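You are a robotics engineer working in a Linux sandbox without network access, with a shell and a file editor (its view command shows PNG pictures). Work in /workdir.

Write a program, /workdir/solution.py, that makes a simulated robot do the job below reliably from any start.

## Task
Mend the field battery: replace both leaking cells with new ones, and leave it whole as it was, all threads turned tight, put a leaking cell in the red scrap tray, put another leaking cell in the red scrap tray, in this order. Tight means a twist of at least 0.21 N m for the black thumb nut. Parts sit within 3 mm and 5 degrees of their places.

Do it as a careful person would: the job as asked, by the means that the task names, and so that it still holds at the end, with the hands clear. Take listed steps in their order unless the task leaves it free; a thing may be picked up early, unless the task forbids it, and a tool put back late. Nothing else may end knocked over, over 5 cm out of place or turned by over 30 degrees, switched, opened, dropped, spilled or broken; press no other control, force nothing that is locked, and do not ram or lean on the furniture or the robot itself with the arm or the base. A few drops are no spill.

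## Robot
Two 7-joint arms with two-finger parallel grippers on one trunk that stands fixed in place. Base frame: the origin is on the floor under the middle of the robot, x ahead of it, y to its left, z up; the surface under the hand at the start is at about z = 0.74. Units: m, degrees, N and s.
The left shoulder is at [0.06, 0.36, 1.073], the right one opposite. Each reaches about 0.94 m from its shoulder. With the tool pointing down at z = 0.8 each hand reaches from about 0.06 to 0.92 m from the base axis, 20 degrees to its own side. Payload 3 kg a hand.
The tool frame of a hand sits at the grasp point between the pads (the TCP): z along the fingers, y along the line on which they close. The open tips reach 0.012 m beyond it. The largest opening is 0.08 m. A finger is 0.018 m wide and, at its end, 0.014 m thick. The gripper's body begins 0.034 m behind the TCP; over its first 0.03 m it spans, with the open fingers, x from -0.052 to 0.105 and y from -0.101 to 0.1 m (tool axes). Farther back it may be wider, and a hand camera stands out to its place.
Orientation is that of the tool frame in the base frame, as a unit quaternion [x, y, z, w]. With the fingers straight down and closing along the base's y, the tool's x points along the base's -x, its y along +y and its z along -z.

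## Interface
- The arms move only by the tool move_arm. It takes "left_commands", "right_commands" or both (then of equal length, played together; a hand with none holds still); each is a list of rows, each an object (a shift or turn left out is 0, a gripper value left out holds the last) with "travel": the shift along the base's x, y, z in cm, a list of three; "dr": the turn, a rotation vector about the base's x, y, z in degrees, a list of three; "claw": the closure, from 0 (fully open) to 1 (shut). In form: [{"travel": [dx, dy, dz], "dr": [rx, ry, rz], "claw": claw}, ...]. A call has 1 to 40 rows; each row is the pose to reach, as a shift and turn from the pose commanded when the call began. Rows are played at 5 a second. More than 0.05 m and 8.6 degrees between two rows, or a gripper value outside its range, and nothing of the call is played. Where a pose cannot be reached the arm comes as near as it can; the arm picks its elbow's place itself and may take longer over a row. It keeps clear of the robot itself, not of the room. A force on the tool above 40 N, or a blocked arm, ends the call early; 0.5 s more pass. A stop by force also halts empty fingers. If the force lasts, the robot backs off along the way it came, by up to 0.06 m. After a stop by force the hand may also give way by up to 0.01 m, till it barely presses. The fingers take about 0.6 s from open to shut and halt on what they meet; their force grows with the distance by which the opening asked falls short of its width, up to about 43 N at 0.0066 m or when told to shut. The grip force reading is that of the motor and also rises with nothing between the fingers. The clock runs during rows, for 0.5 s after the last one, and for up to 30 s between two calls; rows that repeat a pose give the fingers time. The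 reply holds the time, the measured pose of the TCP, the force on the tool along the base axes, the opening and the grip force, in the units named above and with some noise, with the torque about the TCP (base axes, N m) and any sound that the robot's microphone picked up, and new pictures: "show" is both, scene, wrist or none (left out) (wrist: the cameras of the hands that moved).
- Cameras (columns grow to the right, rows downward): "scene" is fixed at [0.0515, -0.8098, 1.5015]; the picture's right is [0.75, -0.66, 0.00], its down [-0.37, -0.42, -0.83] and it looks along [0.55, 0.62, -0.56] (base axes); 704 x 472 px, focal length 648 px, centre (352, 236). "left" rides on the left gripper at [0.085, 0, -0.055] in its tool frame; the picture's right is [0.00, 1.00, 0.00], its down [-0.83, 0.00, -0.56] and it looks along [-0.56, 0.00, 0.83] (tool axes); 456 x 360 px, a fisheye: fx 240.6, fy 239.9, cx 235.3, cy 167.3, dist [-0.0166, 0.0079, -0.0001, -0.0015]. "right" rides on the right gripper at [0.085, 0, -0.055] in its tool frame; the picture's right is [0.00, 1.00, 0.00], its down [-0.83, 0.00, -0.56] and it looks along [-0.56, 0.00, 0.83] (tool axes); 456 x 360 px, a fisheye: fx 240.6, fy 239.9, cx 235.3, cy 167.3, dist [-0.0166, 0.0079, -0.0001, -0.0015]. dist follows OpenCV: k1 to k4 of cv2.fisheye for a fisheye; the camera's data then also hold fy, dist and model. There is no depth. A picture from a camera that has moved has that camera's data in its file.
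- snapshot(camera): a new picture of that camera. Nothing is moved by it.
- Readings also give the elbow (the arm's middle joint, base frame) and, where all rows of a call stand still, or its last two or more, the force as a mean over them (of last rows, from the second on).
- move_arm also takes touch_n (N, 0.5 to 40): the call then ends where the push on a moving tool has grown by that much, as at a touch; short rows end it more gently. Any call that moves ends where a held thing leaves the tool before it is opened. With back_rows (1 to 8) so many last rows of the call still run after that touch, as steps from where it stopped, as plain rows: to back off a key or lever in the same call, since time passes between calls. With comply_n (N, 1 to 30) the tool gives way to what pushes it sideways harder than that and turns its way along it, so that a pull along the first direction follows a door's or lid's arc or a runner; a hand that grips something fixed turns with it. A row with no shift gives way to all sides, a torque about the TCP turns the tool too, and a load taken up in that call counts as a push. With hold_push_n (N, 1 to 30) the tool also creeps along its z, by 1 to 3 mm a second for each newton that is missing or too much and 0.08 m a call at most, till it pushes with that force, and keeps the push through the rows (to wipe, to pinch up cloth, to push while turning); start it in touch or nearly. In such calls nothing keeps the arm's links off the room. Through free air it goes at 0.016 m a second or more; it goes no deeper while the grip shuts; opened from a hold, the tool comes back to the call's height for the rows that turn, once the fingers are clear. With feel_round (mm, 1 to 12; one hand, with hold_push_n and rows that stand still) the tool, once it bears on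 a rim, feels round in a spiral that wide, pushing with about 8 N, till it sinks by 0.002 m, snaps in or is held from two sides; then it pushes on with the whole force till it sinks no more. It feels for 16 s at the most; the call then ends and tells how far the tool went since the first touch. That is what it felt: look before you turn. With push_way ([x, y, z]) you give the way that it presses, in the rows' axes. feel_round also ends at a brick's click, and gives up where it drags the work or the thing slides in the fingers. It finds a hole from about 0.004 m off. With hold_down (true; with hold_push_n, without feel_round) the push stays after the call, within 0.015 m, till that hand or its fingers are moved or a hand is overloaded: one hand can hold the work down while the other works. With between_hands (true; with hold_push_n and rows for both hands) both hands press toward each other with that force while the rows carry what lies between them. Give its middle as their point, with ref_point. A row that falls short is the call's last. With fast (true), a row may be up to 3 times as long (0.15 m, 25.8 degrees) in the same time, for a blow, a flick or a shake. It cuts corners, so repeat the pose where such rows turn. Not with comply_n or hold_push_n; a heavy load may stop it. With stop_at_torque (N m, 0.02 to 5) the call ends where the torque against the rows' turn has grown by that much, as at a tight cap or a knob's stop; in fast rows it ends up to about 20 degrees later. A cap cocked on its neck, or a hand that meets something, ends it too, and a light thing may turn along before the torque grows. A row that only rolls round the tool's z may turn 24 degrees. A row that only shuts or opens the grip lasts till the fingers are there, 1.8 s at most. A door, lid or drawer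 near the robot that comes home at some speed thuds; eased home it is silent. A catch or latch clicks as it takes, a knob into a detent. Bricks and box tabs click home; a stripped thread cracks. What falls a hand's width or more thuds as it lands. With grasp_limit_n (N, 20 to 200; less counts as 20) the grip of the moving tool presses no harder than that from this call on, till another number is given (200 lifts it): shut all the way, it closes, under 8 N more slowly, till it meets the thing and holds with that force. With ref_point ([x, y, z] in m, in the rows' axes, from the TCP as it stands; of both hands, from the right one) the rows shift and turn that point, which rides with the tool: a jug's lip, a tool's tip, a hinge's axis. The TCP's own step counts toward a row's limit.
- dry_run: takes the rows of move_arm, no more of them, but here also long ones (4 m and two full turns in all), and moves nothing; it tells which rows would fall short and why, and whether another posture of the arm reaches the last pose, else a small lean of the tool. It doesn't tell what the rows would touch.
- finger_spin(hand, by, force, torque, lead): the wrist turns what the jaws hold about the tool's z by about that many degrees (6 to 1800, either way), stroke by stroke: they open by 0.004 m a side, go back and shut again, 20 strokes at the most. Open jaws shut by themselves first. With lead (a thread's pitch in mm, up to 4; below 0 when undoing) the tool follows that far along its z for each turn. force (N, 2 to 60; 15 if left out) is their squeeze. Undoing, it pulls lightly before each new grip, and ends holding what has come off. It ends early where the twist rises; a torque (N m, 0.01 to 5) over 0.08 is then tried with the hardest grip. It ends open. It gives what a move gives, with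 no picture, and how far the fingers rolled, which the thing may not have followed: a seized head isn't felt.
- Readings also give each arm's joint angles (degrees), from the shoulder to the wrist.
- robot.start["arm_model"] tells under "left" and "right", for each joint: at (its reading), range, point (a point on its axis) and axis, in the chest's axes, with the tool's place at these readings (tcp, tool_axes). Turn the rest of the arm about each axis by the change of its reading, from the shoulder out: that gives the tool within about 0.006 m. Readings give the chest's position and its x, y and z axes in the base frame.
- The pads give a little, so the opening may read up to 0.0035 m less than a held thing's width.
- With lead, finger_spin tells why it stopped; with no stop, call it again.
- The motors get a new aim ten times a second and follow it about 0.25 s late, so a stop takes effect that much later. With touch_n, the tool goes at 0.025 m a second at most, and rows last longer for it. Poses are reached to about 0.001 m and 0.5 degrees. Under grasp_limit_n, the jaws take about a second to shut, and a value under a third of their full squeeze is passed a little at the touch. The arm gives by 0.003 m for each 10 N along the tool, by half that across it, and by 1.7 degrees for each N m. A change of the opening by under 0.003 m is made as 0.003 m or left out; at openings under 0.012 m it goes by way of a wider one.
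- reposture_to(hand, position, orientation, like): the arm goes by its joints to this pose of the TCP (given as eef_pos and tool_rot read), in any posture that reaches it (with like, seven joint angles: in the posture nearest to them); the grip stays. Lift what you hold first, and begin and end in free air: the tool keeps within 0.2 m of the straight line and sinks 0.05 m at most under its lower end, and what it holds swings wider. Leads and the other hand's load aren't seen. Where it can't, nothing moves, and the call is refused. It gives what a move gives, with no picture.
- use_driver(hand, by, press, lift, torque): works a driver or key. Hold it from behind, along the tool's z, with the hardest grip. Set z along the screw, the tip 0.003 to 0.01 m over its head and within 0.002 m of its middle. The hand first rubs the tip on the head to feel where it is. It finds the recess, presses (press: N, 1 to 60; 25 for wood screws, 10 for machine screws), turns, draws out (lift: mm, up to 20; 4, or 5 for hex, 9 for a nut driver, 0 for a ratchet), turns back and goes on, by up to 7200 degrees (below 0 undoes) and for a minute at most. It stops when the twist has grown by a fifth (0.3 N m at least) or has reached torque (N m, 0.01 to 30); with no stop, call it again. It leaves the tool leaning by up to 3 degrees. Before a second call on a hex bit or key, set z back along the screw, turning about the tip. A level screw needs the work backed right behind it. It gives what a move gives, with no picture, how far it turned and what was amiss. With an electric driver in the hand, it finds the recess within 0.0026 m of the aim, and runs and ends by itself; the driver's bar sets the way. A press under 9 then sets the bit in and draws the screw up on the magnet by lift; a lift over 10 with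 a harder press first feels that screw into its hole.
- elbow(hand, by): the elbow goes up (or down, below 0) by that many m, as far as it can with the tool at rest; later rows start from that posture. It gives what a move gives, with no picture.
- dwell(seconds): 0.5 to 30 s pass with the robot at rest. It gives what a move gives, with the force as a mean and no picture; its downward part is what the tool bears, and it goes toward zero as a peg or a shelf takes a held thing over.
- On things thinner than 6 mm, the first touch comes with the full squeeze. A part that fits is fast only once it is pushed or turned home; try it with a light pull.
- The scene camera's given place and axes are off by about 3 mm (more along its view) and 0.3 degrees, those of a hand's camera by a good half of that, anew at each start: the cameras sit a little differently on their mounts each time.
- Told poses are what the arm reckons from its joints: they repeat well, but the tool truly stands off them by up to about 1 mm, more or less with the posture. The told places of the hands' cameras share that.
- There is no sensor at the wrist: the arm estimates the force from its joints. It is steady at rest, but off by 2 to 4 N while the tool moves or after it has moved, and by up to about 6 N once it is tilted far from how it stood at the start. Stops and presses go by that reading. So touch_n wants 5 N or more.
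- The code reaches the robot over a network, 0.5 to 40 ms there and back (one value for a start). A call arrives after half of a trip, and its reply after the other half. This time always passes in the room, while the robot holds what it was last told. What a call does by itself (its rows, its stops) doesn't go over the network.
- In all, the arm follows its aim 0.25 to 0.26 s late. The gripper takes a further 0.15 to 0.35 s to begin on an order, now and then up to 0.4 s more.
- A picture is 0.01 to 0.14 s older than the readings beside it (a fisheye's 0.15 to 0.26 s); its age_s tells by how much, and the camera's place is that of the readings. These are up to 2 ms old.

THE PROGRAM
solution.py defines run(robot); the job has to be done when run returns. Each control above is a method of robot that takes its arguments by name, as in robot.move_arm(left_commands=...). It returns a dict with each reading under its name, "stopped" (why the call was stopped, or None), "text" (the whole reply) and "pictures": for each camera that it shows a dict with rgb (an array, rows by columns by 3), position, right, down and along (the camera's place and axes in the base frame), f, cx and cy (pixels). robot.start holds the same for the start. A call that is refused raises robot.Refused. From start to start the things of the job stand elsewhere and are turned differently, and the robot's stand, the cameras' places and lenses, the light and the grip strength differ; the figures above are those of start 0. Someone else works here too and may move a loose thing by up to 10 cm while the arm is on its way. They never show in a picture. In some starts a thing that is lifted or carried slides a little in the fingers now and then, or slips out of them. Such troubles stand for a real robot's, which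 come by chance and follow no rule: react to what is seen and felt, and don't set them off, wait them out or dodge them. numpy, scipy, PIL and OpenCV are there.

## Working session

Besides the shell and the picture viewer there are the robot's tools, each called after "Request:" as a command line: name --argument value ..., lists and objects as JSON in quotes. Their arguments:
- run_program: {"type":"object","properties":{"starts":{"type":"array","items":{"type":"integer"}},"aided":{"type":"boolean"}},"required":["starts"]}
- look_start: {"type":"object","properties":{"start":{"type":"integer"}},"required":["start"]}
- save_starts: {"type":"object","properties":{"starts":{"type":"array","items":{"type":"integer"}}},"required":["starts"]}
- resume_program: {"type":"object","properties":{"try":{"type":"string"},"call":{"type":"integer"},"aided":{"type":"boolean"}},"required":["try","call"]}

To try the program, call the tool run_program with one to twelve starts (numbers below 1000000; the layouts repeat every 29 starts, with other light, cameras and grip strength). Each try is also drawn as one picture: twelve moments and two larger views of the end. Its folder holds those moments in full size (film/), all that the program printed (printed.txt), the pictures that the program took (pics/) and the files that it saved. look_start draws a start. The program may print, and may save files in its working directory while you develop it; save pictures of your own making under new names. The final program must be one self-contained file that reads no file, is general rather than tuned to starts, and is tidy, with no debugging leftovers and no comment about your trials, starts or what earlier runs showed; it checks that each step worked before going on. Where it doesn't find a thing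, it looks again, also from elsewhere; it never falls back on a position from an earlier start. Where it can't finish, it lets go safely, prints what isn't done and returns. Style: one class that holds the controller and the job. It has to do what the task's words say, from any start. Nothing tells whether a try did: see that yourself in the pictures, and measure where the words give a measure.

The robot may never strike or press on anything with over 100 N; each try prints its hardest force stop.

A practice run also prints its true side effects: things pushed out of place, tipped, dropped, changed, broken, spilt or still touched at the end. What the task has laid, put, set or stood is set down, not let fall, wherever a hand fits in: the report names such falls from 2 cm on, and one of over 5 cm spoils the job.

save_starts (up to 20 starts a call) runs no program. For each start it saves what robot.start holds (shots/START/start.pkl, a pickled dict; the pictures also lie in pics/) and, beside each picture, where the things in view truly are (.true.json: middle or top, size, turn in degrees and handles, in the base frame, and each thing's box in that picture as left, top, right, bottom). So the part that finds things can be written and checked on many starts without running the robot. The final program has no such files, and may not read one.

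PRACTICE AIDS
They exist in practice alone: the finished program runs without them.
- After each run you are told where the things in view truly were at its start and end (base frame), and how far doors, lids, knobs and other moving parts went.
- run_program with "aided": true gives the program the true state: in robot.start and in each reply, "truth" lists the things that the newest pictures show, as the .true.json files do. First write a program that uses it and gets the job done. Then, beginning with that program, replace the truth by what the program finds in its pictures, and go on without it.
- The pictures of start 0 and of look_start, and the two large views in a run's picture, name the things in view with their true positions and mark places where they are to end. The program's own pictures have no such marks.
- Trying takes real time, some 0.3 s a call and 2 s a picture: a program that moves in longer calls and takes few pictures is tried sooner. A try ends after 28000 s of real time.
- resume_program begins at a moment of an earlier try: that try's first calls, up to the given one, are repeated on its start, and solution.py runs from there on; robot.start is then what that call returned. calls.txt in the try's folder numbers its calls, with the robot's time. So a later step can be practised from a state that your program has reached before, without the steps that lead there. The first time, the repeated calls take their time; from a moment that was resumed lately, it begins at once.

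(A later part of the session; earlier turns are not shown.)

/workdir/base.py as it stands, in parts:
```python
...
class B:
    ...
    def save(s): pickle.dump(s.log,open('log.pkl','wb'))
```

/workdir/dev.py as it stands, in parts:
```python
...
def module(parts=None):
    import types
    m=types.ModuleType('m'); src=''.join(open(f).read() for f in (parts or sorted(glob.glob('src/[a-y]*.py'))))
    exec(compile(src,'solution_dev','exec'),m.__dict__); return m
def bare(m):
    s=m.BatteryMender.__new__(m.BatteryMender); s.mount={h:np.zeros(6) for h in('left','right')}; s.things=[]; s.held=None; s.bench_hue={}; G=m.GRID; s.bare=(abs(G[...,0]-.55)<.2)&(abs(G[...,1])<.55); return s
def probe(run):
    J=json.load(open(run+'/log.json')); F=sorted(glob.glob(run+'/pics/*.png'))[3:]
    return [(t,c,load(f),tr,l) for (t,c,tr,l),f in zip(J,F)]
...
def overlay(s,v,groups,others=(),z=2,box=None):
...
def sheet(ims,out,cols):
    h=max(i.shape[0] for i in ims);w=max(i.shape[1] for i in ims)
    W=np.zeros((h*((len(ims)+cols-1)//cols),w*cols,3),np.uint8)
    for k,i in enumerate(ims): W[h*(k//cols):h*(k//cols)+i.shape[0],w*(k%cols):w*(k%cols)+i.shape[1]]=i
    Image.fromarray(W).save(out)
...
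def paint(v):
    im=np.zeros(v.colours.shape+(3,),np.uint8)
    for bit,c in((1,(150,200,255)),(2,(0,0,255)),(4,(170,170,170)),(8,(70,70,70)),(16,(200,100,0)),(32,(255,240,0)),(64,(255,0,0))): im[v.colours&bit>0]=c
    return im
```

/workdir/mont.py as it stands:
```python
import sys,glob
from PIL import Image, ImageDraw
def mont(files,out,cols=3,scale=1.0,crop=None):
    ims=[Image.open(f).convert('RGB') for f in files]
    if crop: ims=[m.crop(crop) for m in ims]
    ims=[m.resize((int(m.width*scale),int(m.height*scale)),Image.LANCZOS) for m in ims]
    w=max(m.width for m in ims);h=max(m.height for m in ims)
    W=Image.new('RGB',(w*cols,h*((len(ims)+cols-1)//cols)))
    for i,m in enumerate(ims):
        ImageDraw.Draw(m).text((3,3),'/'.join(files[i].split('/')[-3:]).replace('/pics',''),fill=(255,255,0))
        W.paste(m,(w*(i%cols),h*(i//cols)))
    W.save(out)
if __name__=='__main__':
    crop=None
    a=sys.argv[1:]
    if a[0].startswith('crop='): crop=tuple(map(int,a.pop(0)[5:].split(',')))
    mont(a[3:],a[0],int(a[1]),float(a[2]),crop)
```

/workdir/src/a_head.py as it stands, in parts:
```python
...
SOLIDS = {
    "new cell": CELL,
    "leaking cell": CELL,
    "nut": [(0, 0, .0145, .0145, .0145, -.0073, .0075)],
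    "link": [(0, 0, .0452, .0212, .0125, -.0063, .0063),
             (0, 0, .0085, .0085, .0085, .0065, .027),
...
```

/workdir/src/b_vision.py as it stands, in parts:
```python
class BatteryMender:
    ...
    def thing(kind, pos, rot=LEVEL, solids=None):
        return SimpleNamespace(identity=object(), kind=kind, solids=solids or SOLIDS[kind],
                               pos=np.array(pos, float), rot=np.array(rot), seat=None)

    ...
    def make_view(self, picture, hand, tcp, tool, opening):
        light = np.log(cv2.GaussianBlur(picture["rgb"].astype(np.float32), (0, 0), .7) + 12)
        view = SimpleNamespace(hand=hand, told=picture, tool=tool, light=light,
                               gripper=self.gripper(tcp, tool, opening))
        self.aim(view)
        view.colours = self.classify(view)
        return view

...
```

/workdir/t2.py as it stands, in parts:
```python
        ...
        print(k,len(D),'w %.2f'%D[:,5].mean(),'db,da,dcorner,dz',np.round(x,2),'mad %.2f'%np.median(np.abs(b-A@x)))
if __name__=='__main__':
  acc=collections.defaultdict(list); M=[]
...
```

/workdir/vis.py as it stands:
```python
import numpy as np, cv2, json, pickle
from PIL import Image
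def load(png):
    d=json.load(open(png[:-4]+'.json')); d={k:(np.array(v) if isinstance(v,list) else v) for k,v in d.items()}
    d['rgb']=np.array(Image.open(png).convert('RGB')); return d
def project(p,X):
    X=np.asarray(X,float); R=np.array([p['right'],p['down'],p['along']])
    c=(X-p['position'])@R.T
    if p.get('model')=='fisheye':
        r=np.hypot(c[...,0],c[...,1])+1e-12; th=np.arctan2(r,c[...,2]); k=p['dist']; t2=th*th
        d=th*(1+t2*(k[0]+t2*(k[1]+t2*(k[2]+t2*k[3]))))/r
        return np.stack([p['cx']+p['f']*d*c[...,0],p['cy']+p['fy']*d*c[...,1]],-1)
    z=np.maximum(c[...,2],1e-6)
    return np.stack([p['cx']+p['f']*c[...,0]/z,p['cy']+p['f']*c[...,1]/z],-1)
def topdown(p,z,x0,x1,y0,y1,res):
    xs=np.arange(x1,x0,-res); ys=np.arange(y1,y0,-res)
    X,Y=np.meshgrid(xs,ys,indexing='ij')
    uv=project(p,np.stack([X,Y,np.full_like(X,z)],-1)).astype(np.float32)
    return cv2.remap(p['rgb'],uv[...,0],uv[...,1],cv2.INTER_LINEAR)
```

Request:
run_program --starts '[2,5,7]' --aided true

```text
start 2: the program ran to its end; ended at 595 s after 381 calls; force stops 0; side effects: none; picture: runs/017_start2/film.png
truly, at the start (base frame, m): blue dry cell middle [0.635, 0.115, 0.778], turned -90.0 degrees; blue dry cell middle [0.635, 0.069, 0.778], turned -90.0 degrees; blue dry cell middle [0.701, -0.275, 0.77], turned -118.0 degrees; blue dry cell middle [0.589, -0.272, 0.776], turned -103.0 degrees; blue dry cell middle [0.635, -0.069, 0.778], turned -90.0 degrees; blue dry cell middle [0.635, -0.115, 0.778], turned -90.0 degrees; yellow cell link middle [0.635, 0.092, 0.819], turned -90.0 degrees; yellow cell link middle [0.635, 0.0, 0.819], turned -90.0 degrees; yellow cell link middle [0.635, -0.092, 0.819], turned -90.0 degrees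; clamp bar middle [0.635, 0.0, 0.82], turned -90.0 degrees; black thumb nut middle [0.635, 0.16, 0.833], turned -90.0 degrees; black thumb nut middle [0.635, -0.16, 0.833], turned -90.0 degrees; leaking cell middle [0.635, 0.023, 0.778], turned -90.0 degrees; leaking cell middle [0.635, -0.023, 0.778], turned -90.0 degrees; cells scrap top [0.662, 0.292, 0.744], turned -126.0 degrees; red scrap tray middle [0.662, 0.292, 0.76], turned -126.0 degrees
truly, at the end (base frame, m): blue dry cell middle [0.635, 0.115, 0.778], turned -90.0 degrees; blue dry cell middle [0.635, 0.069, 0.778], turned -90.0 degrees; blue dry cell middle [0.701, -0.275, 0.77], turned -118.0 degrees; blue dry cell middle [0.635, -0.023, 0.778], turned -88.0 degrees; blue dry cell middle [0.635, -0.069, 0.778], turned -90.0 degrees; blue dry cell middle [0.635, -0.115, 0.778], turned -90.0 degrees; yellow cell link middle [0.635, 0.092, 0.819], turned -90.0 degrees; yellow cell link middle [0.432, -0.255, 0.758], turned -90.0 degrees; yellow cell link middle [0.635, -0.092, 0.819], turned -90.0 degrees; clamp bar middle [0.448, 0.0, 0.746], turned -90.0 degrees; black thumb nut middle [0.528, 0.128, 0.748], turned -100.0 degrees; black thumb nut middle [0.528, -0.127, 0.748], turned 120.0 degrees; leaking cell middle [0.544, 0.385, 0.77], turned -90.0 degrees; leaking cell middle [0.496, 0.288, 0.77], turned -45.0 degrees; cells scrap top [0.662, 0.292, 0.744], turned -126.0 degrees; spare cell block middle [0.582, -0.303, 0.755], turned -103.0 degrees
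Trouble: the new cell is not in its place.
Trouble: the new cell is not in its place.
Trouble: the new cell is not in its place.
Trouble: the new cell is not in its place.
Trouble: the new cell is not in its place.
Giving up: the new cell could not be put in place.
Not done: mend the battery; put a leaking cell in the tray; put another leaking cell in the tray.
t 594.9 cpu 25

start 5: the program crashed; ended at 665 s after 424 calls; force stops 0; side effects: none; picture: runs/017_start5/film.png
truly, at the start (base frame, m): blue dry cell middle [0.685, 0.065, 0.778], turned -90.0 degrees; blue dry cell middle [0.685, 0.019, 0.778], turned -90.0 degrees; blue dry cell middle [0.681, -0.495, 0.77], turned 7.0 degrees; blue dry cell middle [0.779, -0.195, 0.776], turned -101.0 degrees; blue dry cell middle [0.685, -0.119, 0.778], turned -90.0 degrees; blue dry cell middle [0.685, -0.165, 0.778], turned -90.0 degrees; yellow cell link middle [0.685, 0.042, 0.819], turned -90.0 degrees; yellow cell link middle [0.685, -0.05, 0.819], turned -90.0 degrees; yellow cell link middle [0.685, -0.142, 0.819], turned -90.0 degrees; clamp bar middle [0.685, -0.05, 0.82], turned -90.0 degrees; black thumb nut middle [0.685, 0.11, 0.833], turned -90.0 degrees; black thumb nut middle [0.685, -0.21, 0.833], turned -90.0 degrees; leaking cell middle [0.685, -0.027, 0.778], turned -90.0 degrees; leaking cell middle [0.685, -0.073, 0.778], turned -90.0 degrees; cells scrap top [0.558, 0.237, 0.744], turned -82.0 degrees; red scrap tray middle [0.558, 0.237, 0.76], turned -82.0 degrees
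truly, at the end (base frame, m): blue dry cell middle [0.685, 0.065, 0.778], turned -90.0 degrees; blue dry cell middle [0.685, 0.019, 0.778], turned -90.0 degrees; blue dry cell middle [0.685, -0.027, 0.778], turned -23.0 degrees; blue dry cell middle [0.685, -0.074, 0.778], turned -160.0 degrees; blue dry cell middle [0.685, -0.119, 0.778], turned -90.0 degrees; blue dry cell middle [0.685, -0.165, 0.778], turned -90.0 degrees; yellow cell link middle [0.685, 0.042, 0.819], turned -90.0 degrees; yellow cell link middle [0.685, -0.05, 0.819], turned -90.0 degrees; yellow cell link middle [0.685, -0.142, 0.819], turned -90.0 degrees; clamp bar middle [0.466, -0.411, 0.746], turned 179.0 degrees; black thumb nut middle [0.576, 0.032, 0.748], turned -101.0 degrees; black thumb nut middle [0.575, -0.208, 0.748], turned 120.0 degrees; leaking cell middle [0.481, 0.385, 0.77], turned -90.0 degrees; leaking cell middle [0.592, 0.402, 0.77], turned -90.0 degrees; cells scrap top [0.558, 0.237, 0.744], turned -82.0 degrees; red scrap tray middle [0.558, 0.237, 0.76], turned -82.0 degrees
Trouble: the new cell slipped out of the fingers.
Trouble: the new cell is not in its place.
Trouble: the new cell is not in its place.
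Trouble: the holder is not where it was.
Trouble: the holder is not where it was.
Trouble: the holder is not where it was.
Trouble: the holder is not where it was.
Trouble: the holder is not where it was.
Giving up: the bar could not be put in place.
t 665.3 cpu 32
Traceback (most recent call last):
  File "solution.py", line 1150, in run
    Dev(robot).run()
    ~~~~~~~~~~~~~~^^
  File "solution.py", line 1126, in run
    super().run()
    ~~~~~~~~~~~^^
  File "solution.py", line 1042, in run
    self.retire()
    ~~~~~~~~~~~^^
  File "solution.py", line 538, in retire
    self.travel((.38, SIDES[self.hand] * .48, 1.02), (0, 0, 0))
    ~~~~~~~~~~~^^^^^^^^^^^^^^^^^^^^^^^^^^^^^^^^^^^^^^^^^^^^^^^^
  File "solution.py", line 535, in travel
    self.go(np.array([pos[0], pos[1], max(pos[2], self.passing_height())]), np.array(angles, float))
    ~~~~~~~^^^^^^^^^^^^^^^^^^^^^^^^^^^^^^^^^^^^^^^^^^^^^^^^^^^^^^^^^^^^^^^^^^^^^^^^^^^^^^^^^^^^^^^^^
  File "solution.py", line 505, in go
    return self.move(pos - self.pose()[0], angles, touch)
           ~~~~~~~~~^^^^^^^^^^^^^^^^^^^^^^^^^^^^^^^^^^^^^
  File "solution.py", line 500, in move
    if self.play((rows + rows[-1:])[:40]):
       ~~~~~~~~~^^^^^^^^^^^^^^^^^^^^^^^^^
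  File "solution.py", line 484, in play
    self.receive(self.robot.move_arm(**{self.hand + "_commands": rows}, **options))
    ~~~~~~~~~~~~^^^^^^^^^^^^^^^^^^^^^^^^^^^^^^^^^^^^^^^^^^^^^^^^^^^^^^^^^^^^^^^^^^^
  File "solution.py", line 480, in receive
    raise RuntimeError(f"the {thing.kind} slipped out of the fingers")
RuntimeError: the bar slipped out of the fingers

start 7: the program ran to its end; ended at 566 s after 351 calls; force stops 0; side effects: none; picture: runs/017_start7/film.png
truly, at the start (base frame, m): blue dry cell middle [0.635, 0.065, 0.778], turned -90.0 degrees; blue dry cell middle [0.635, 0.019, 0.778], turned -90.0 degrees; blue dry cell middle [0.467, -0.303, 0.77], turned -91.0 degrees; blue dry cell middle [0.744, -0.337, 0.776], turned -68.0 degrees; blue dry cell middle [0.635, -0.119, 0.778], turned -90.0 degrees; blue dry cell middle [0.635, -0.165, 0.778], turned -90.0 degrees; yellow cell link middle [0.635, 0.042, 0.819], turned -90.0 degrees; yellow cell link middle [0.635, -0.05, 0.819], turned -90.0 degrees; yellow cell link middle [0.635, -0.142, 0.819], turned -90.0 degrees; clamp bar middle [0.635, -0.05, 0.82], turned -90.0 degrees; black thumb nut middle [0.635, 0.11, 0.833], turned -90.0 degrees; black thumb nut middle [0.635, -0.21, 0.833], turned -90.0 degrees; leaking cell middle [0.635, -0.027, 0.778], turned -90.0 degrees; leaking cell middle [0.635, -0.073, 0.778], turned -90.0 degrees; cells scrap top [0.668, 0.286, 0.744], turned -84.0 degrees; red scrap tray middle [0.668, 0.286, 0.76], turned -84.0 degrees
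truly, at the end (base frame, m): blue dry cell middle [0.635, 0.065, 0.778], turned -90.0 degrees; blue dry cell middle [0.635, 0.019, 0.778], turned -90.0 degrees; blue dry cell middle [0.467, -0.303, 0.77], turned -91.0 degrees; blue dry cell middle [0.635, -0.073, 0.778], turned -38.0 degrees; blue dry cell middle [0.634, -0.119, 0.778], turned -90.0 degrees; blue dry cell middle [0.634, -0.165, 0.778], turned -90.0 degrees; yellow cell link middle [0.635, 0.042, 0.819], turned -90.0 degrees; yellow cell link middle [0.481, 0.221, 0.758], turned -90.0 degrees; yellow cell link middle [0.634, -0.142, 0.819], turned -90.0 degrees; clamp bar middle [0.45, -0.048, 0.746], turned -90.0 degrees; black thumb nut middle [0.529, 0.112, 0.748], turned 80.0 degrees; black thumb nut middle [0.527, -0.161, 0.748], turned 117.0 degrees; leaking cell middle [0.416, 0.368, 0.77], turned -90.0 degrees; leaking cell middle [0.527, 0.386, 0.77], turned -45.0 degrees; cells scrap top [0.668, 0.286, 0.744], turned -84.0 degrees; red scrap tray middle [0.668, 0.286, 0.76], turned -84.0 degrees
Trouble: the new cell is not in its place.
Trouble: the new cell is not in its place.
Trouble: the new cell is not in its place.
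Trouble: the new cell is not in its place.
Trouble: the new cell is not in its place.
Giving up: the new cell could not be put in place.
Not done: mend the battery; put a leaking cell in the tray; put another leaking cell in the tray.
t 566.0 cpu 24
```

```bash
cd /workdir && cat > ov.py <<'E'
# python3 ov.py RUN out.png cols zoom shot... : overlays of the model as it stood when the NEXT picture was taken (or 'p' suffix: prior)
from dev import *
import sys,types
def shots(run):
    S=pickle.load(open(run+'/shots.pkl','rb')); F=sorted(glob.glob(run+'/pics/*.png'),key=lambda f:int(f.split('/')[-1].split('_')[0])); F=F[len(F)-len(S):]
    for s,f in zip(S,F): s['file']=f
    return S
def restore(m,S,k):
    sh=S[k]; s=bare(m); s.mount=sh['mount']; s.bench_hue=dict(sh['hue']); s.hand=sh['hand']
    s.things=[types.SimpleNamespace(**{**t,'identity':object(),'solids':m.SOLIDS[t['kind']]}) for t in sh['things']]; s.battery=[s.things[i] for i in sh['battery']]
    s.held=None if sh['held'] is None else s.things[sh['held']]
    s.pose=lambda:sh['pose']; s.width=lambda:sh['width']
    return s,getview(s,sh)
def getview(s,sh): return s.make_view(load(sh['file']),sh['hand'],*sh['pose'],sh['width'])
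if __name__=='__main__':
    m=module(); run=sys.argv[1]; S=shots(run); ims=[]; z=float(sys.argv[4])
    for a in sys.argv[5:]:
        k=int(a.rstrip('cr')); s,v=restore(m,S,k)
        im=cv2.resize(paint(v),None,fx=2,fy=2) if a.endswith('c') else overlay(s,v,[] if a.endswith('r') else [[t] for t in s.things if np.linalg.norm(t.pos-v.eye)<.45])
        im=cv2.resize(im,None,fx=z/2,fy=z/2,interpolation=cv2.INTER_AREA); cv2.putText(im,a,(5,20),0,.6,(255,255,0),2); ims.append(im)
    sheet(ims,sys.argv[2],int(sys.argv[3]))
E
grep -v "^[0-9]*   \(move\|look\)" runs/017_start7/log.txt | cut -c1-170 | head -100
```

```text
13 search holder True [0.6375, -0.0467, 0.74] up 1.0  1.6s
13 search tray True [0.6687, 0.2904, 0.76] up 1.0 err [0.7, 4.4, 0.0] tilt 0 0.5s
13 search new cell True [0.4681, -0.3005, 0.7729] up 1.0 err [1.1, 2.5, 2.9] tilt 0 1.2s
13 search new cell True [0.7466, -0.3369, 0.7724] up -1.0 err [2.6, 0.1, -3.6] tilt 180 0.8s
13 read_cells   [left] t16.9
15   fit holder 0.70 at [0.6376, -0.0485, 0.74] h90.2 moved [0.2, -1.8, 0.0] 
15 calibrate   [left] t23.7
24 calibrate   [right] t39.5
32 take nut  [right] t50.5
35   fit holder 0.71 at [0.6336, -0.049, 0.74] h90.3 moved [-0.4, 0.0, 0.0] 
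35   fit nut 0.73 at [0.6343, -0.2092, 0.8335] h90.3 moved [-0.0, -0.2, 0.0] err [-0.7, 0.8, 0.5] tilt 0
38   fit holder 0.80 at [0.6334, -0.0482, 0.74] h90.4 moved [-0.2, 0.8, 0.0] 
38   fit nut 0.77 at [0.6344, -0.2084, 0.8335] h90.4 moved [-0.1, -0.1, 0.0] err [-0.6, 1.6, 0.5] tilt 0
39 unscrew nut  [right] t61.2
82   fing r t144.1 1r []  {'by': -720, 'force': 25, 'lead': -1.25} -> [0.6326, -0.2104, 0.8527] [-119.9, -0.1, 0.2] F[1.1, 0.7, -1.7] T0.08 w0.0293 j7 -198.3 ['fingers ro
84   fit nut 0.62 at [0.6327, -0.2104, 0.8462] h90.4 moved [0.1, 0.0, 0.0] err [-1.3, -0.4, -0.8] tilt 0
86 park  nut [right] t147.2
88   grip nut 0.58 [-0.0, 0.3, 6.5] pitch -1.0 err [0.8, 0.2, -0.4] tilt 0
93   fit nut 0.49 at [0.527, -0.1594, 0.7475] h-149.7 moved [-1.3, 0.6, 0.0] err [-0.0, 1.6, -0.5] tilt 0
95 take nut  [left] t167.3
98   fit holder 0.72 at [0.6351, -0.0491, 0.74] h90.1 moved [1.7, -1.0, 0.0] 
98   fit nut 0.55 at [0.6349, 0.1109, 0.8335] h90.1 moved [0.1, -0.0, 0.0] err [-0.1, 0.9, 0.5] tilt 0
101   fit holder 0.81 at [0.635, -0.0494, 0.74] h89.9 moved [-0.1, -0.3, 0.0] 
101   fit nut 0.78 at [0.6354, 0.1106, 0.8335] h89.9 moved [0.0, -0.0, 0.0] err [0.4, 0.6, 0.5] tilt 0
102 unscrew nut  [left] t176.8
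145   fing l t274.1 1r []  {'by': -720, 'force': 25, 'lead': -1.25} -> [0.6352, 0.1115, 0.8536] [110.4, -0.0, -0.3] F[-0.2, 1.4, -0.2] T0.09 w0.029 j7 116.1 ['fingers rol
147   fit nut 0.58 at [0.6353, 0.111, 0.8469] h89.9 moved [0.1, -0.5, -0.2] err [0.3, -0.0, 0.9] tilt 1
149 park  nut [left] t277.2
151   grip nut 0.78 [0.3, 0.1, 6.8] pitch -1.3 err [-0.1, 0.6, 1.1] tilt 0
156   fit nut 0.83 at [0.5291, 0.1113, 0.7475] h-20.3 moved [0.6, -1.2, 0.0] err [0.1, -0.7, -0.5] tilt 0
158 take bar  [right] t293.6
161   fit holder 0.81 at [0.6339, -0.049, 0.74] h89.9 moved [-1.1, 0.5, 0.0] 
161   fit bar 0.85 at [0.6337, -0.0488, 0.82] h89.8 moved [-0.2, 0.2, 0.0] err [-0.3, 1.2, -0.0] tilt 0
164   fit holder 0.72 at [0.6346, -0.0493, 0.74] h90.1 moved [0.7, -0.3, 0.0] 
164   fit bar 0.58 at [0.6343, -0.049, 0.82] h89.9 moved [-0.1, 0.0, 0.0] err [0.3, 1.0, -0.0] tilt 0
167   fit bar 0.43 at [0.6333, -0.0491, 0.8205] h90.0 moved [0.1, -0.1, 0.5] err [-0.7, 0.9, 0.5] tilt 0
169 park  bar [right] t307.2
171   grip bar 0.79 [0.5, 0.5, 8.1] pitch 0.4 err [-0.7, 0.2, 0.2] tilt 0
176   fit bar 0.82 at [0.4493, -0.0458, 0.746] h90.2 moved [0.4, 1.9, 0.0] err [-0.7, 2.2, 0.0] tilt 0
176 take link  [right] t317.7
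180   fit holder 0.68 at [0.6336, -0.0483, 0.74] h90.1 moved [-1.0, 1.0, 0.0] 
180   fit link 0.80 at [0.6336, -0.0486, 0.8075] h90.1 moved [-0.1, -0.4, 0.0] err [-1.4, 1.4, -0.0] tilt 0
183   fit holder 0.70 at [0.6341, -0.0475, 0.74] h89.9 moved [0.4, 0.8, 0.0] 
183   fit link 0.62 at [0.6342, -0.0476, 0.8075] h89.8 moved [0.2, 0.2, 0.0] err [-0.8, 2.4, -0.0] tilt 0
186   fit link 0.67 at [0.6338, -0.0481, 0.8074] h90.0 moved [-0.1, -0.5, -0.1] err [-0.2, 1.9, -0.1] tilt 0
188 park  link [right] t331.3
190   grip link 0.67 [-0.4, 0.3, 6.9] pitch -1.6 err [-0.8, 2.4, -0.6] tilt 0
195   fit link 0.63 at [0.4806, 0.2234, 0.7465] h90.0 moved [-0.7, -0.1, 0.0] err [-0.4, 2.4, -0.0] tilt 0
197 take leaking cell  [left] t348.2
200   fit holder 0.84 at [0.6343, -0.0493, 0.74] h89.8 moved [0.3, -1.8, 0.0] 
200   fit leaking cell 0.82 at [0.6345, -0.0723, 0.7783] h-0.4 moved [0.3, 0.0, 0.0] err [-0.5, 0.7, 0.3] tilt 180
203   fit holder 0.74 at [0.6347, -0.0491, 0.74] h89.8 moved [0.4, 0.1, 0.0] 
203   fit leaking cell 0.64 at [0.6348, -0.0716, 0.7783] h-0.3 moved [-0.1, 0.5, 0.0] err [-0.2, 1.4, 0.3] tilt 180
206   fit leaking cell 0.72 at [0.6341, -0.0718, 0.7784] h-0.3 moved [-0.1, -0.2, 0.1] err [0.1, 1.2, -0.6] tilt 180
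208 park  leaking cell [left] t362.8
210   grip leaking cell 0.91 [-0.7, -0.1, 21.8] pitch 1.4 err [0.2, -0.0, 0.6] tilt 180
215   fit leaking cell 0.76 at [0.5267, 0.3866, 0.7705] h44.6 moved [-1.6, 2.8, 0.0] err [-0.3, 0.6, 0.5] tilt 180
215 take leaking cell  [left] t374.6
219   fit holder 0.75 at [0.6346, -0.0493, 0.74] h89.9 moved [-0.1, -0.2, 0.0] 
219   fit leaking cell 0.76 at [0.635, -0.0259, 0.7783] h-0.3 moved [0.4, 0.4, 0.0] err [0.0, 1.1, 0.3] tilt 0
222   fit holder 0.75 at [0.635, -0.0488, 0.74] h89.8 moved [0.5, 0.5, 0.0] 
222   fit leaking cell 0.77 at [0.6353, -0.0249, 0.7783] h-0.4 moved [-0.2, 0.6, 0.0] err [0.3, 2.1, 0.3] tilt 0
225   fit leaking cell 0.47 at [0.6351, -0.0255, 0.7786] h-0.4 moved [-0.1, -0.6, 0.3] err [0.1, 1.5, -0.4] tilt 0
227 park  leaking cell [left] t389.8
229   grip leaking cell 0.83 [-0.7, -0.4, 21.4] pitch 1.8 err [-0.4, 0.3, 0.7] tilt 0
234   fit leaking cell 0.73 at [0.4156, 0.3685, 0.7705] h-0.6 moved [-0.5, 0.6, 0.0] err [-0.4, 0.5, 0.5] tilt 0
236 take new cell  [right] t405.3
239   fit new cell 0.80 at [0.7432, -0.3357, 0.7754] h0.0 moved [-3.4, 1.2, 3.0] err [-0.8, 1.3, -0.6] tilt 180
242   fit new cell 0.80 at [0.7429, -0.3364, 0.7765] h0.0 moved [-0.3, -0.7, 1.1] err [-1.1, 0.6, 0.5] tilt 180
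245   fit new cell 0.65 at [0.7427, -0.3362, 0.7765] h-0.0 moved [-0.1, 0.2, 0.0] err [-0.3, 0.8, -0.5] tilt 180
247 seat  new cell [right] t419.0
249   grip new cell 0.61 [-0.4, 0.2, 21.7] pitch 1.3 err [-0.3, 0.4, 0.9] tilt 180
249   fit holder 0.83 at [0.6341, -0.0491, 0.74] h89.8 moved [-1.0, -0.2, 0.0] 
252   grip new cell 0.59 [-0.2, 0.2, 21.8] pitch 1.9 err [-1.2, 0.8, 0.7] tilt 179
252   fit holder 0.69 at [0.6338, -0.0482, 0.74] h90.1 moved [-0.3, 0.9, 0.0] 
257   fit holder 0.66 at [0.6341, -0.0476, 0.74] h90.1 moved [0.3, 0.6, 0.0] 
257   fit new cell 0.21 at [0.6345, -0.0706, 0.7783] h30.2 moved [0.2, 0.0, 0.0] err [-0.5, 2.4, -0.7] tilt 180
257 !! seat: the new cell is not in its place
257 recover new cell  [right] t431.9
270   fit holder 0.63 at [0.6335, -0.0488, 0.74] h89.7 moved [-0.6, -1.2, 0.0] 
270   fit leaking cell 0.86 at [0.5264, 0.3858, 0.7705] h44.6 moved [-0.3, -0.8, 0.0] err [-0.6, -0.2, 0.5] tilt 180
270   fit leaking cell 0.92 at [0.4153, 0.3681, 0.7705] h-0.6 moved [-0.3, -0.3, 0.0] err [-0.7, 0.1, 0.5] tilt 0
270   fit link 0.61 at [0.48, 0.2216, 0.7465] h90.1 moved [-0.6, -1.8, 0.0] err [-1.0, 0.6, -0.0] tilt 0
270   fit bar 0.78 at [0.4486, -0.0475, 0.746] h90.2 moved [-0.6, -1.7, 0.0] err [-1.4, 0.5, 0.0] tilt 0
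270   fit nut 0.50 at [0.5261, -0.1594, 0.7475] h-149.7 moved [-0.8, -0.0, 0.0] err [-0.9, 1.6, -0.5] tilt 0
270   fit nut 0.32 at [0.5282, 0.1124, 0.7475] h-20.3 moved [-0.9, 1.0, 0.0] err [-0.8, 0.4, -0.5] tilt 0
270   fit tray 0.44 at [0.6641, 0.2898, 0.76] h96.5 moved [-4.6, -0.6, 0.0] err [-3.9, 3.8, 0.0] tilt 0
270   fit new cell 0.76 at [0.4664, -0.3016, 0.7724] h0.0 moved [-1.7, -1.1, -0.5] err [-0.6, 1.4, 2.4] tilt 0
271 take new cell  [right] t451.7
274   fit holder 0.67 at [0.6336, -0.0486, 0.74] h89.9 moved [0.1, 0.2, 0.0] 
274   fit new cell 0.61 at [0.6342, -0.0719, 0.7783] h29.9 moved [0.3, -0.3, 0.0] err [-0.8, 1.1, 0.3] tilt 180
277   fit holder 0.63 at [0.6334, -0.0479, 0.74] h90.0 moved [-0.2, 0.7, 0.0] 
277   fit new cell 0.19 at [0.6339, -0.0715, 0.7783] h30.1 moved [-0.2, -0.3, 0.0] err [-1.1, 1.5, 0.3] tilt 180
277 !! take: the new cell is not in its place
277 recover new cell  [right] t461.3
290   fit holder 0.63 at [0.6332, -0.0482, 0.74] h89.7 moved [-0.2, -0.4, 0.0] 
290   fit leaking cell 0.88 at [0.5255, 0.3858, 0.7705] h44.6 moved [-0.8, 0.0, 0.0] err [-1.5, -0.2, 0.5] tilt 180
290   fit leaking cell 0.90 at [0.4149, 0.3685, 0.7705] h-0.6 moved [-0.3, 0.4, 0.0] err [-1.1, 0.5, 0.5] tilt 0
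290   fit link 0.71 at [0.48, 0.2222, 0.7465] h90.3 moved [0.0, 0.6, 0.0] err [-1.0, 1.2, -0.0] tilt 0
290   fit bar 0.71 at [0.4485, -0.0474, 0.746] h90.1 moved [-0.2, 0.1, 0.0] err [-1.5, 0.6, 0.0] tilt 0
```

```bash
cd /workdir && grep -n "look" runs/017_start7/log.txt | grep -E ":(25[27]|27[47]|24[259]|93|84|167) "; grep -v "^[0-9]*   \(move\)" runs/017_start5/log.txt | cut -c1-170 | sed -n '/take link/,$p' | tail -n +28 | grep -v "fit \(tray\|nut\|leaking\)" | tail -75 | head -60
```

```text
98:84   look #15
110:93   look #17
200:167   look #25
308:242   look #44
312:245   look #45
318:249   look #46
323:252   look #47
330:257   look #48
361:274   look #53
366:277   look #54
394 !! seat: the holder is not where it was
394 recover bar bar [right] t618.6
396   look #88
398   look #89
398   fit holder 0.59 at [0.6839, -0.0509, 0.74] h89.9 moved [-1.2, -1.3, 0.0] 
398 search leaking cell True [0.9541, 0.1012, 0.7565] up 0.0 err [362.1, -300.8, -13.5] tilt 180 0.7s
398 search leaking cell True [1.0363, -0.6582, 0.7565] up -0.0 err [444.3, -1060.2, -13.5] tilt 180 0.6s
398 search nut True [0.4898, -0.7685, 0.7475] up 1.0 err [-85.2, -560.5, -0.5] tilt 0 0.6s
398 seat  bar [right] t623.8
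400   look #90
400   grip bar 0.79 [-0.7, -0.5, 7.4] pitch 0.2 err [0.5, 0.7, 0.5] tilt 0
400   fit holder 0.00 at [0.6839, -0.0509, 0.74] h89.9 moved [0.0, 0.0, 0.0] 
400 search holder False [0.6839, -0.0509, 0.74] up 1.0  0.0s
400 !! seat: the holder is not where it was
400 recover bar bar [right] t629.4
402   look #91
404   look #92
404   fit holder 0.62 at [0.6862, -0.0516, 0.74] h90.0 moved [2.3, -0.7, 0.0] 
404 search leaking cell True [1.0447, -0.664, 0.7565] up 0.0 err [452.7, -1066.0, -13.5] tilt 180 0.8s
404 seat  bar [right] t634.5
406   look #93
406   grip bar 0.81 [-0.9, -0.6, 12.2] pitch -0.0 err [0.0, 0.5, 0.7] tilt 1
406   fit holder 0.00 at [0.6862, -0.0516, 0.74] h90.0 moved [0.0, 0.0, 0.0] 
406 search holder False [0.6862, -0.0516, 0.74] up 1.0  0.0s
406 !! seat: the holder is not where it was
406 recover bar bar [right] t639.0
409   look #94
411   look #95
411   fit holder 0.63 at [0.6841, -0.0505, 0.74] h89.9 moved [-2.1, 1.1, 0.0] 
411 seat  bar [right] t645.1
413   look #96
413   grip bar 0.78 [-0.7, -0.5, 12.1] pitch -0.0 err [0.4, 1.3, 0.9] tilt 0
413   fit holder 0.00 at [0.6841, -0.0505, 0.74] h89.9 moved [0.0, 0.0, 0.0] 
413 search holder False [0.6841, -0.0505, 0.74] up 1.0  0.0s
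413 !! seat: the holder is not where it was
413 recover bar bar [right] t648.8
415   look #97
417   look #98
417   fit holder 0.64 at [0.6844, -0.051, 0.74] h89.9 moved [0.3, -0.4, 0.0] 
417 seat  bar [right] t653.9
419   look #99
419   grip bar 0.82 [-0.9, -0.3, 14.4] pitch 0.0 err [0.2, 0.5, 0.6] tilt 0
419   fit holder 0.00 at [0.6844, -0.051, 0.74] h89.9 moved [0.0, 0.0, 0.0] 
419 search holder False [0.6844, -0.051, 0.74] up 1.0  0.0s
419 !! seat: the holder is not where it was
419 recover bar bar [right] t657.6
421   look #100
423   look #101
423   fit holder 0.62 at [0.6842, -0.0511, 0.74] h89.9 moved [-0.2, -0.1, 0.0] 
424 Traceback (most recent call last):
  File "solution.py", line 1126, in run
    super().run()
    ~~~~~~~~~~~^^
  File "solution.py", line 1042, in run
    self.retire()
    ~~~~~~~~~~~^^
  File "solution.py", line 538, in retire
    self.travel((.38, SIDES[self.hand] * .48, 1.02), (0, 0, 0))
    ~~~~~~~~~~~^^^^^^^^^^^^^^^^^^^^^^^^^^^^^^^^^^^^^^^^^^^^^^^^
  File "solution.py", line 535, in travel
```

```bash
cd /workdir && python3 ov.py runs/017_start7 v/a.png 4 1 17 25 45 47 48 48c 54 54c && python3 ov.py runs/017_start5 v/b.png 4 1 90 90c 93 88 && python3 mont.py v/c.png 1 1 v/a.png v/b.png && python3 - <<'E'
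from PIL import Image
m=Image.open('/workdir/v/c.png'); m.crop((0,0,m.width,1080)).save('/workdir/v/a.png')
E
grep -B12 -A22 "slipped" runs/017_start5/log.txt | cut -c1-230 | grep -v "look\|fit \(tray\|nut\|leak\|bar\|link\)" | head -48
```

```text
239   fit new cell 0.77 at [0.7804, -0.1955, 0.778] h0.0 moved [-1.5, 0.5, 4.3] err [1.4, -0.5, 2.0] tilt 180
240   move r t409.5 2r [-0.12, 0.1, 0.0]   -> [0.7799, -0.1961, 0.872] [150.0, 0.1, -0.4] F[-0.7, 0.1, -0.5] T-0.13 w0.0578 j7 -128.3 
241   move r t411.9 9r [0.05, 0.06, -4.4]  {'touch_n': 8} -> [0.781, -0.1951, 0.8281] [150.1, 0.3, 0.1] F[0.9, -1.6, -1.4] T-0.01 w0.0578 j7 -127.6 
242   fit new cell 0.77 at [0.7808, -0.1956, 0.7779] h0.0 moved [0.4, -0.1, -0.0] err [1.8, -0.6, 1.9] tilt 180
243   move r t413.7 6r [-0.02, -0.05, -2.82]  {'touch_n': 8} -> [0.7802, -0.1959, 0.7997] [150.1, -0.3, 0.3] F[0.6, -1.5, 0.7] T0.08 w0.0578 j7 -127.7 
244   move r t414.8 1r [] 1.0 {'grasp_limit_n': 200} -> [0.7802, -0.1959, 0.7997] [150.1, -0.3, 0.3] F[0.9, -1.4, 0.7] T0.09 w0.033 j7 -127.7 
245   fit new cell 0.47 at [0.7806, -0.1958, 0.7779] h-0.0 moved [0.2, 0.3, -0.0] err [1.6, -0.8, 0.9] tilt 180
246   move r t416.6 6r [0.0, 0.0, 2.8]  {'touch_n': 25} -> [0.78, -0.1954, 0.8284] [150.1, -0.3, 0.3] F[0.7, -1.3, -1.1] T0.07 w0.033 j7 -127.8 
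247   move r t417.7 4r [0.0, 0.0, 8.26]   -> [0.7798, -0.1961, 0.8915] [150.1, -0.3, 0.3] F[2.2, -1.2, 0.1] T0.1 w0.0 j7 -128.5 ['stopped in row 3 (right hand): the held thing left the tool; the commanded pose is now the measured 
247 !! take: the new cell slipped out of the fingers
247 recover new cell  [right] t417.7
248   move r t419.0 1r [] 0.39  -> [0.78, -0.1961, 0.8912] [150.1, -0.3, 0.3] F[0.2, -2.3, -0.3] T0.0 w0.0491 j7 -128.5 
249   move r t420.3 1r [] 0.0  -> [0.78, -0.1961, 0.8913] [150.1, -0.3, 0.3] F[0.2, -2.3, -0.2] T-0.01 w0.08 j7 -128.5 
250   move r t424.9 20r [-28.0, -2.39, 18.87]   -> [0.4998, -0.22, 1.0801] [-0.3, 19.9, -0.2] F[0.3, -1.3, -1.0] T0.03 w0.08 j7 14.1 
252   move r t426.4 5r [14.02, -4.0, -6.01]   -> [0.6404, -0.2605, 1.0203] [0.2, 0.2, 0.1] F[0.4, -2.0, -0.6] T-0.03 w0.08 j7 9.9 
254   move r t429.8 10r [-26.04, -21.95, -0.03]   -> [0.3797, -0.4792, 1.0195] [0.0, -0.3, 0.0] F[-0.2, -0.1, 0.2] T-0.01 w0.08 j7 -14.2 
255   move l t430.9 1r [] 0.0  -> [0.3797, 0.4792, 1.0194] [-0.1, -0.1, 0.1] F[-2.6, -1.5, 0.8] T0.02 w0.08 j7 -15.6 
256   move l t434.0 9r [12.03, -25.92, 6.06]   -> [0.4995, 0.2212, 1.0808] [0.0, 19.9, 0.2] F[-1.1, -2.7, 0.7] T-0.34 w0.08 j7 13.5 
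258   move l t436.3 5r [14.05, 3.88, -6.08]   -> [0.6409, 0.2585, 1.0195] [0.2, 0.1, -0.2] F[-0.7, -0.2, -1.5] T0.06 w0.08 j7 11.1 
259   fit holder 0.68 at [0.6849, -0.0506, 0.74] h90.1 moved [0.5, 0.0, 0.0] 
259   fit new cell 0.72 at [0.6791, -0.4928, 0.7722] h0.0 moved [0.3, 0.2, -0.3] err [-1.9, 2.2, 2.2] tilt 0
--
    self.go(np.array([pos[0], pos[1], max(pos[2], self.passing_height())]), np.array(angles, float))
    ~~~~~~~^^^^^^^^^^^^^^^^^^^^^^^^^^^^^^^^^^^^^^^^^^^^^^^^^^^^^^^^^^^^^^^^^^^^^^^^^^^^^^^^^^^^^^^^^
  File "solution.py", line 505, in go
    return self.move(pos - self.pose()[0], angles, touch)
           ~~~~~~~~~^^^^^^^^^^^^^^^^^^^^^^^^^^^^^^^^^^^^^
  File "solution.py", line 500, in move
    if self.play((rows + rows[-1:])[:40]):
       ~~~~~~~~~^^^^^^^^^^^^^^^^^^^^^^^^^
  File "solution.py", line 484, in play
    self.receive(self.robot.move_arm(**{self.hand + "_commands": rows}, **options))
    ~~~~~~~~~~~~^^^^^^^^^^^^^^^^^^^^^^^^^^^^^^^^^^^^^^^^^^^^^^^^^^^^^^^^^^^^^^^^^^^
  File "solution.py", line 480, in receive
    raise RuntimeError(f"the {thing.kind} slipped out of the fingers")
RuntimeError: the bar slipped out of the fingers
```

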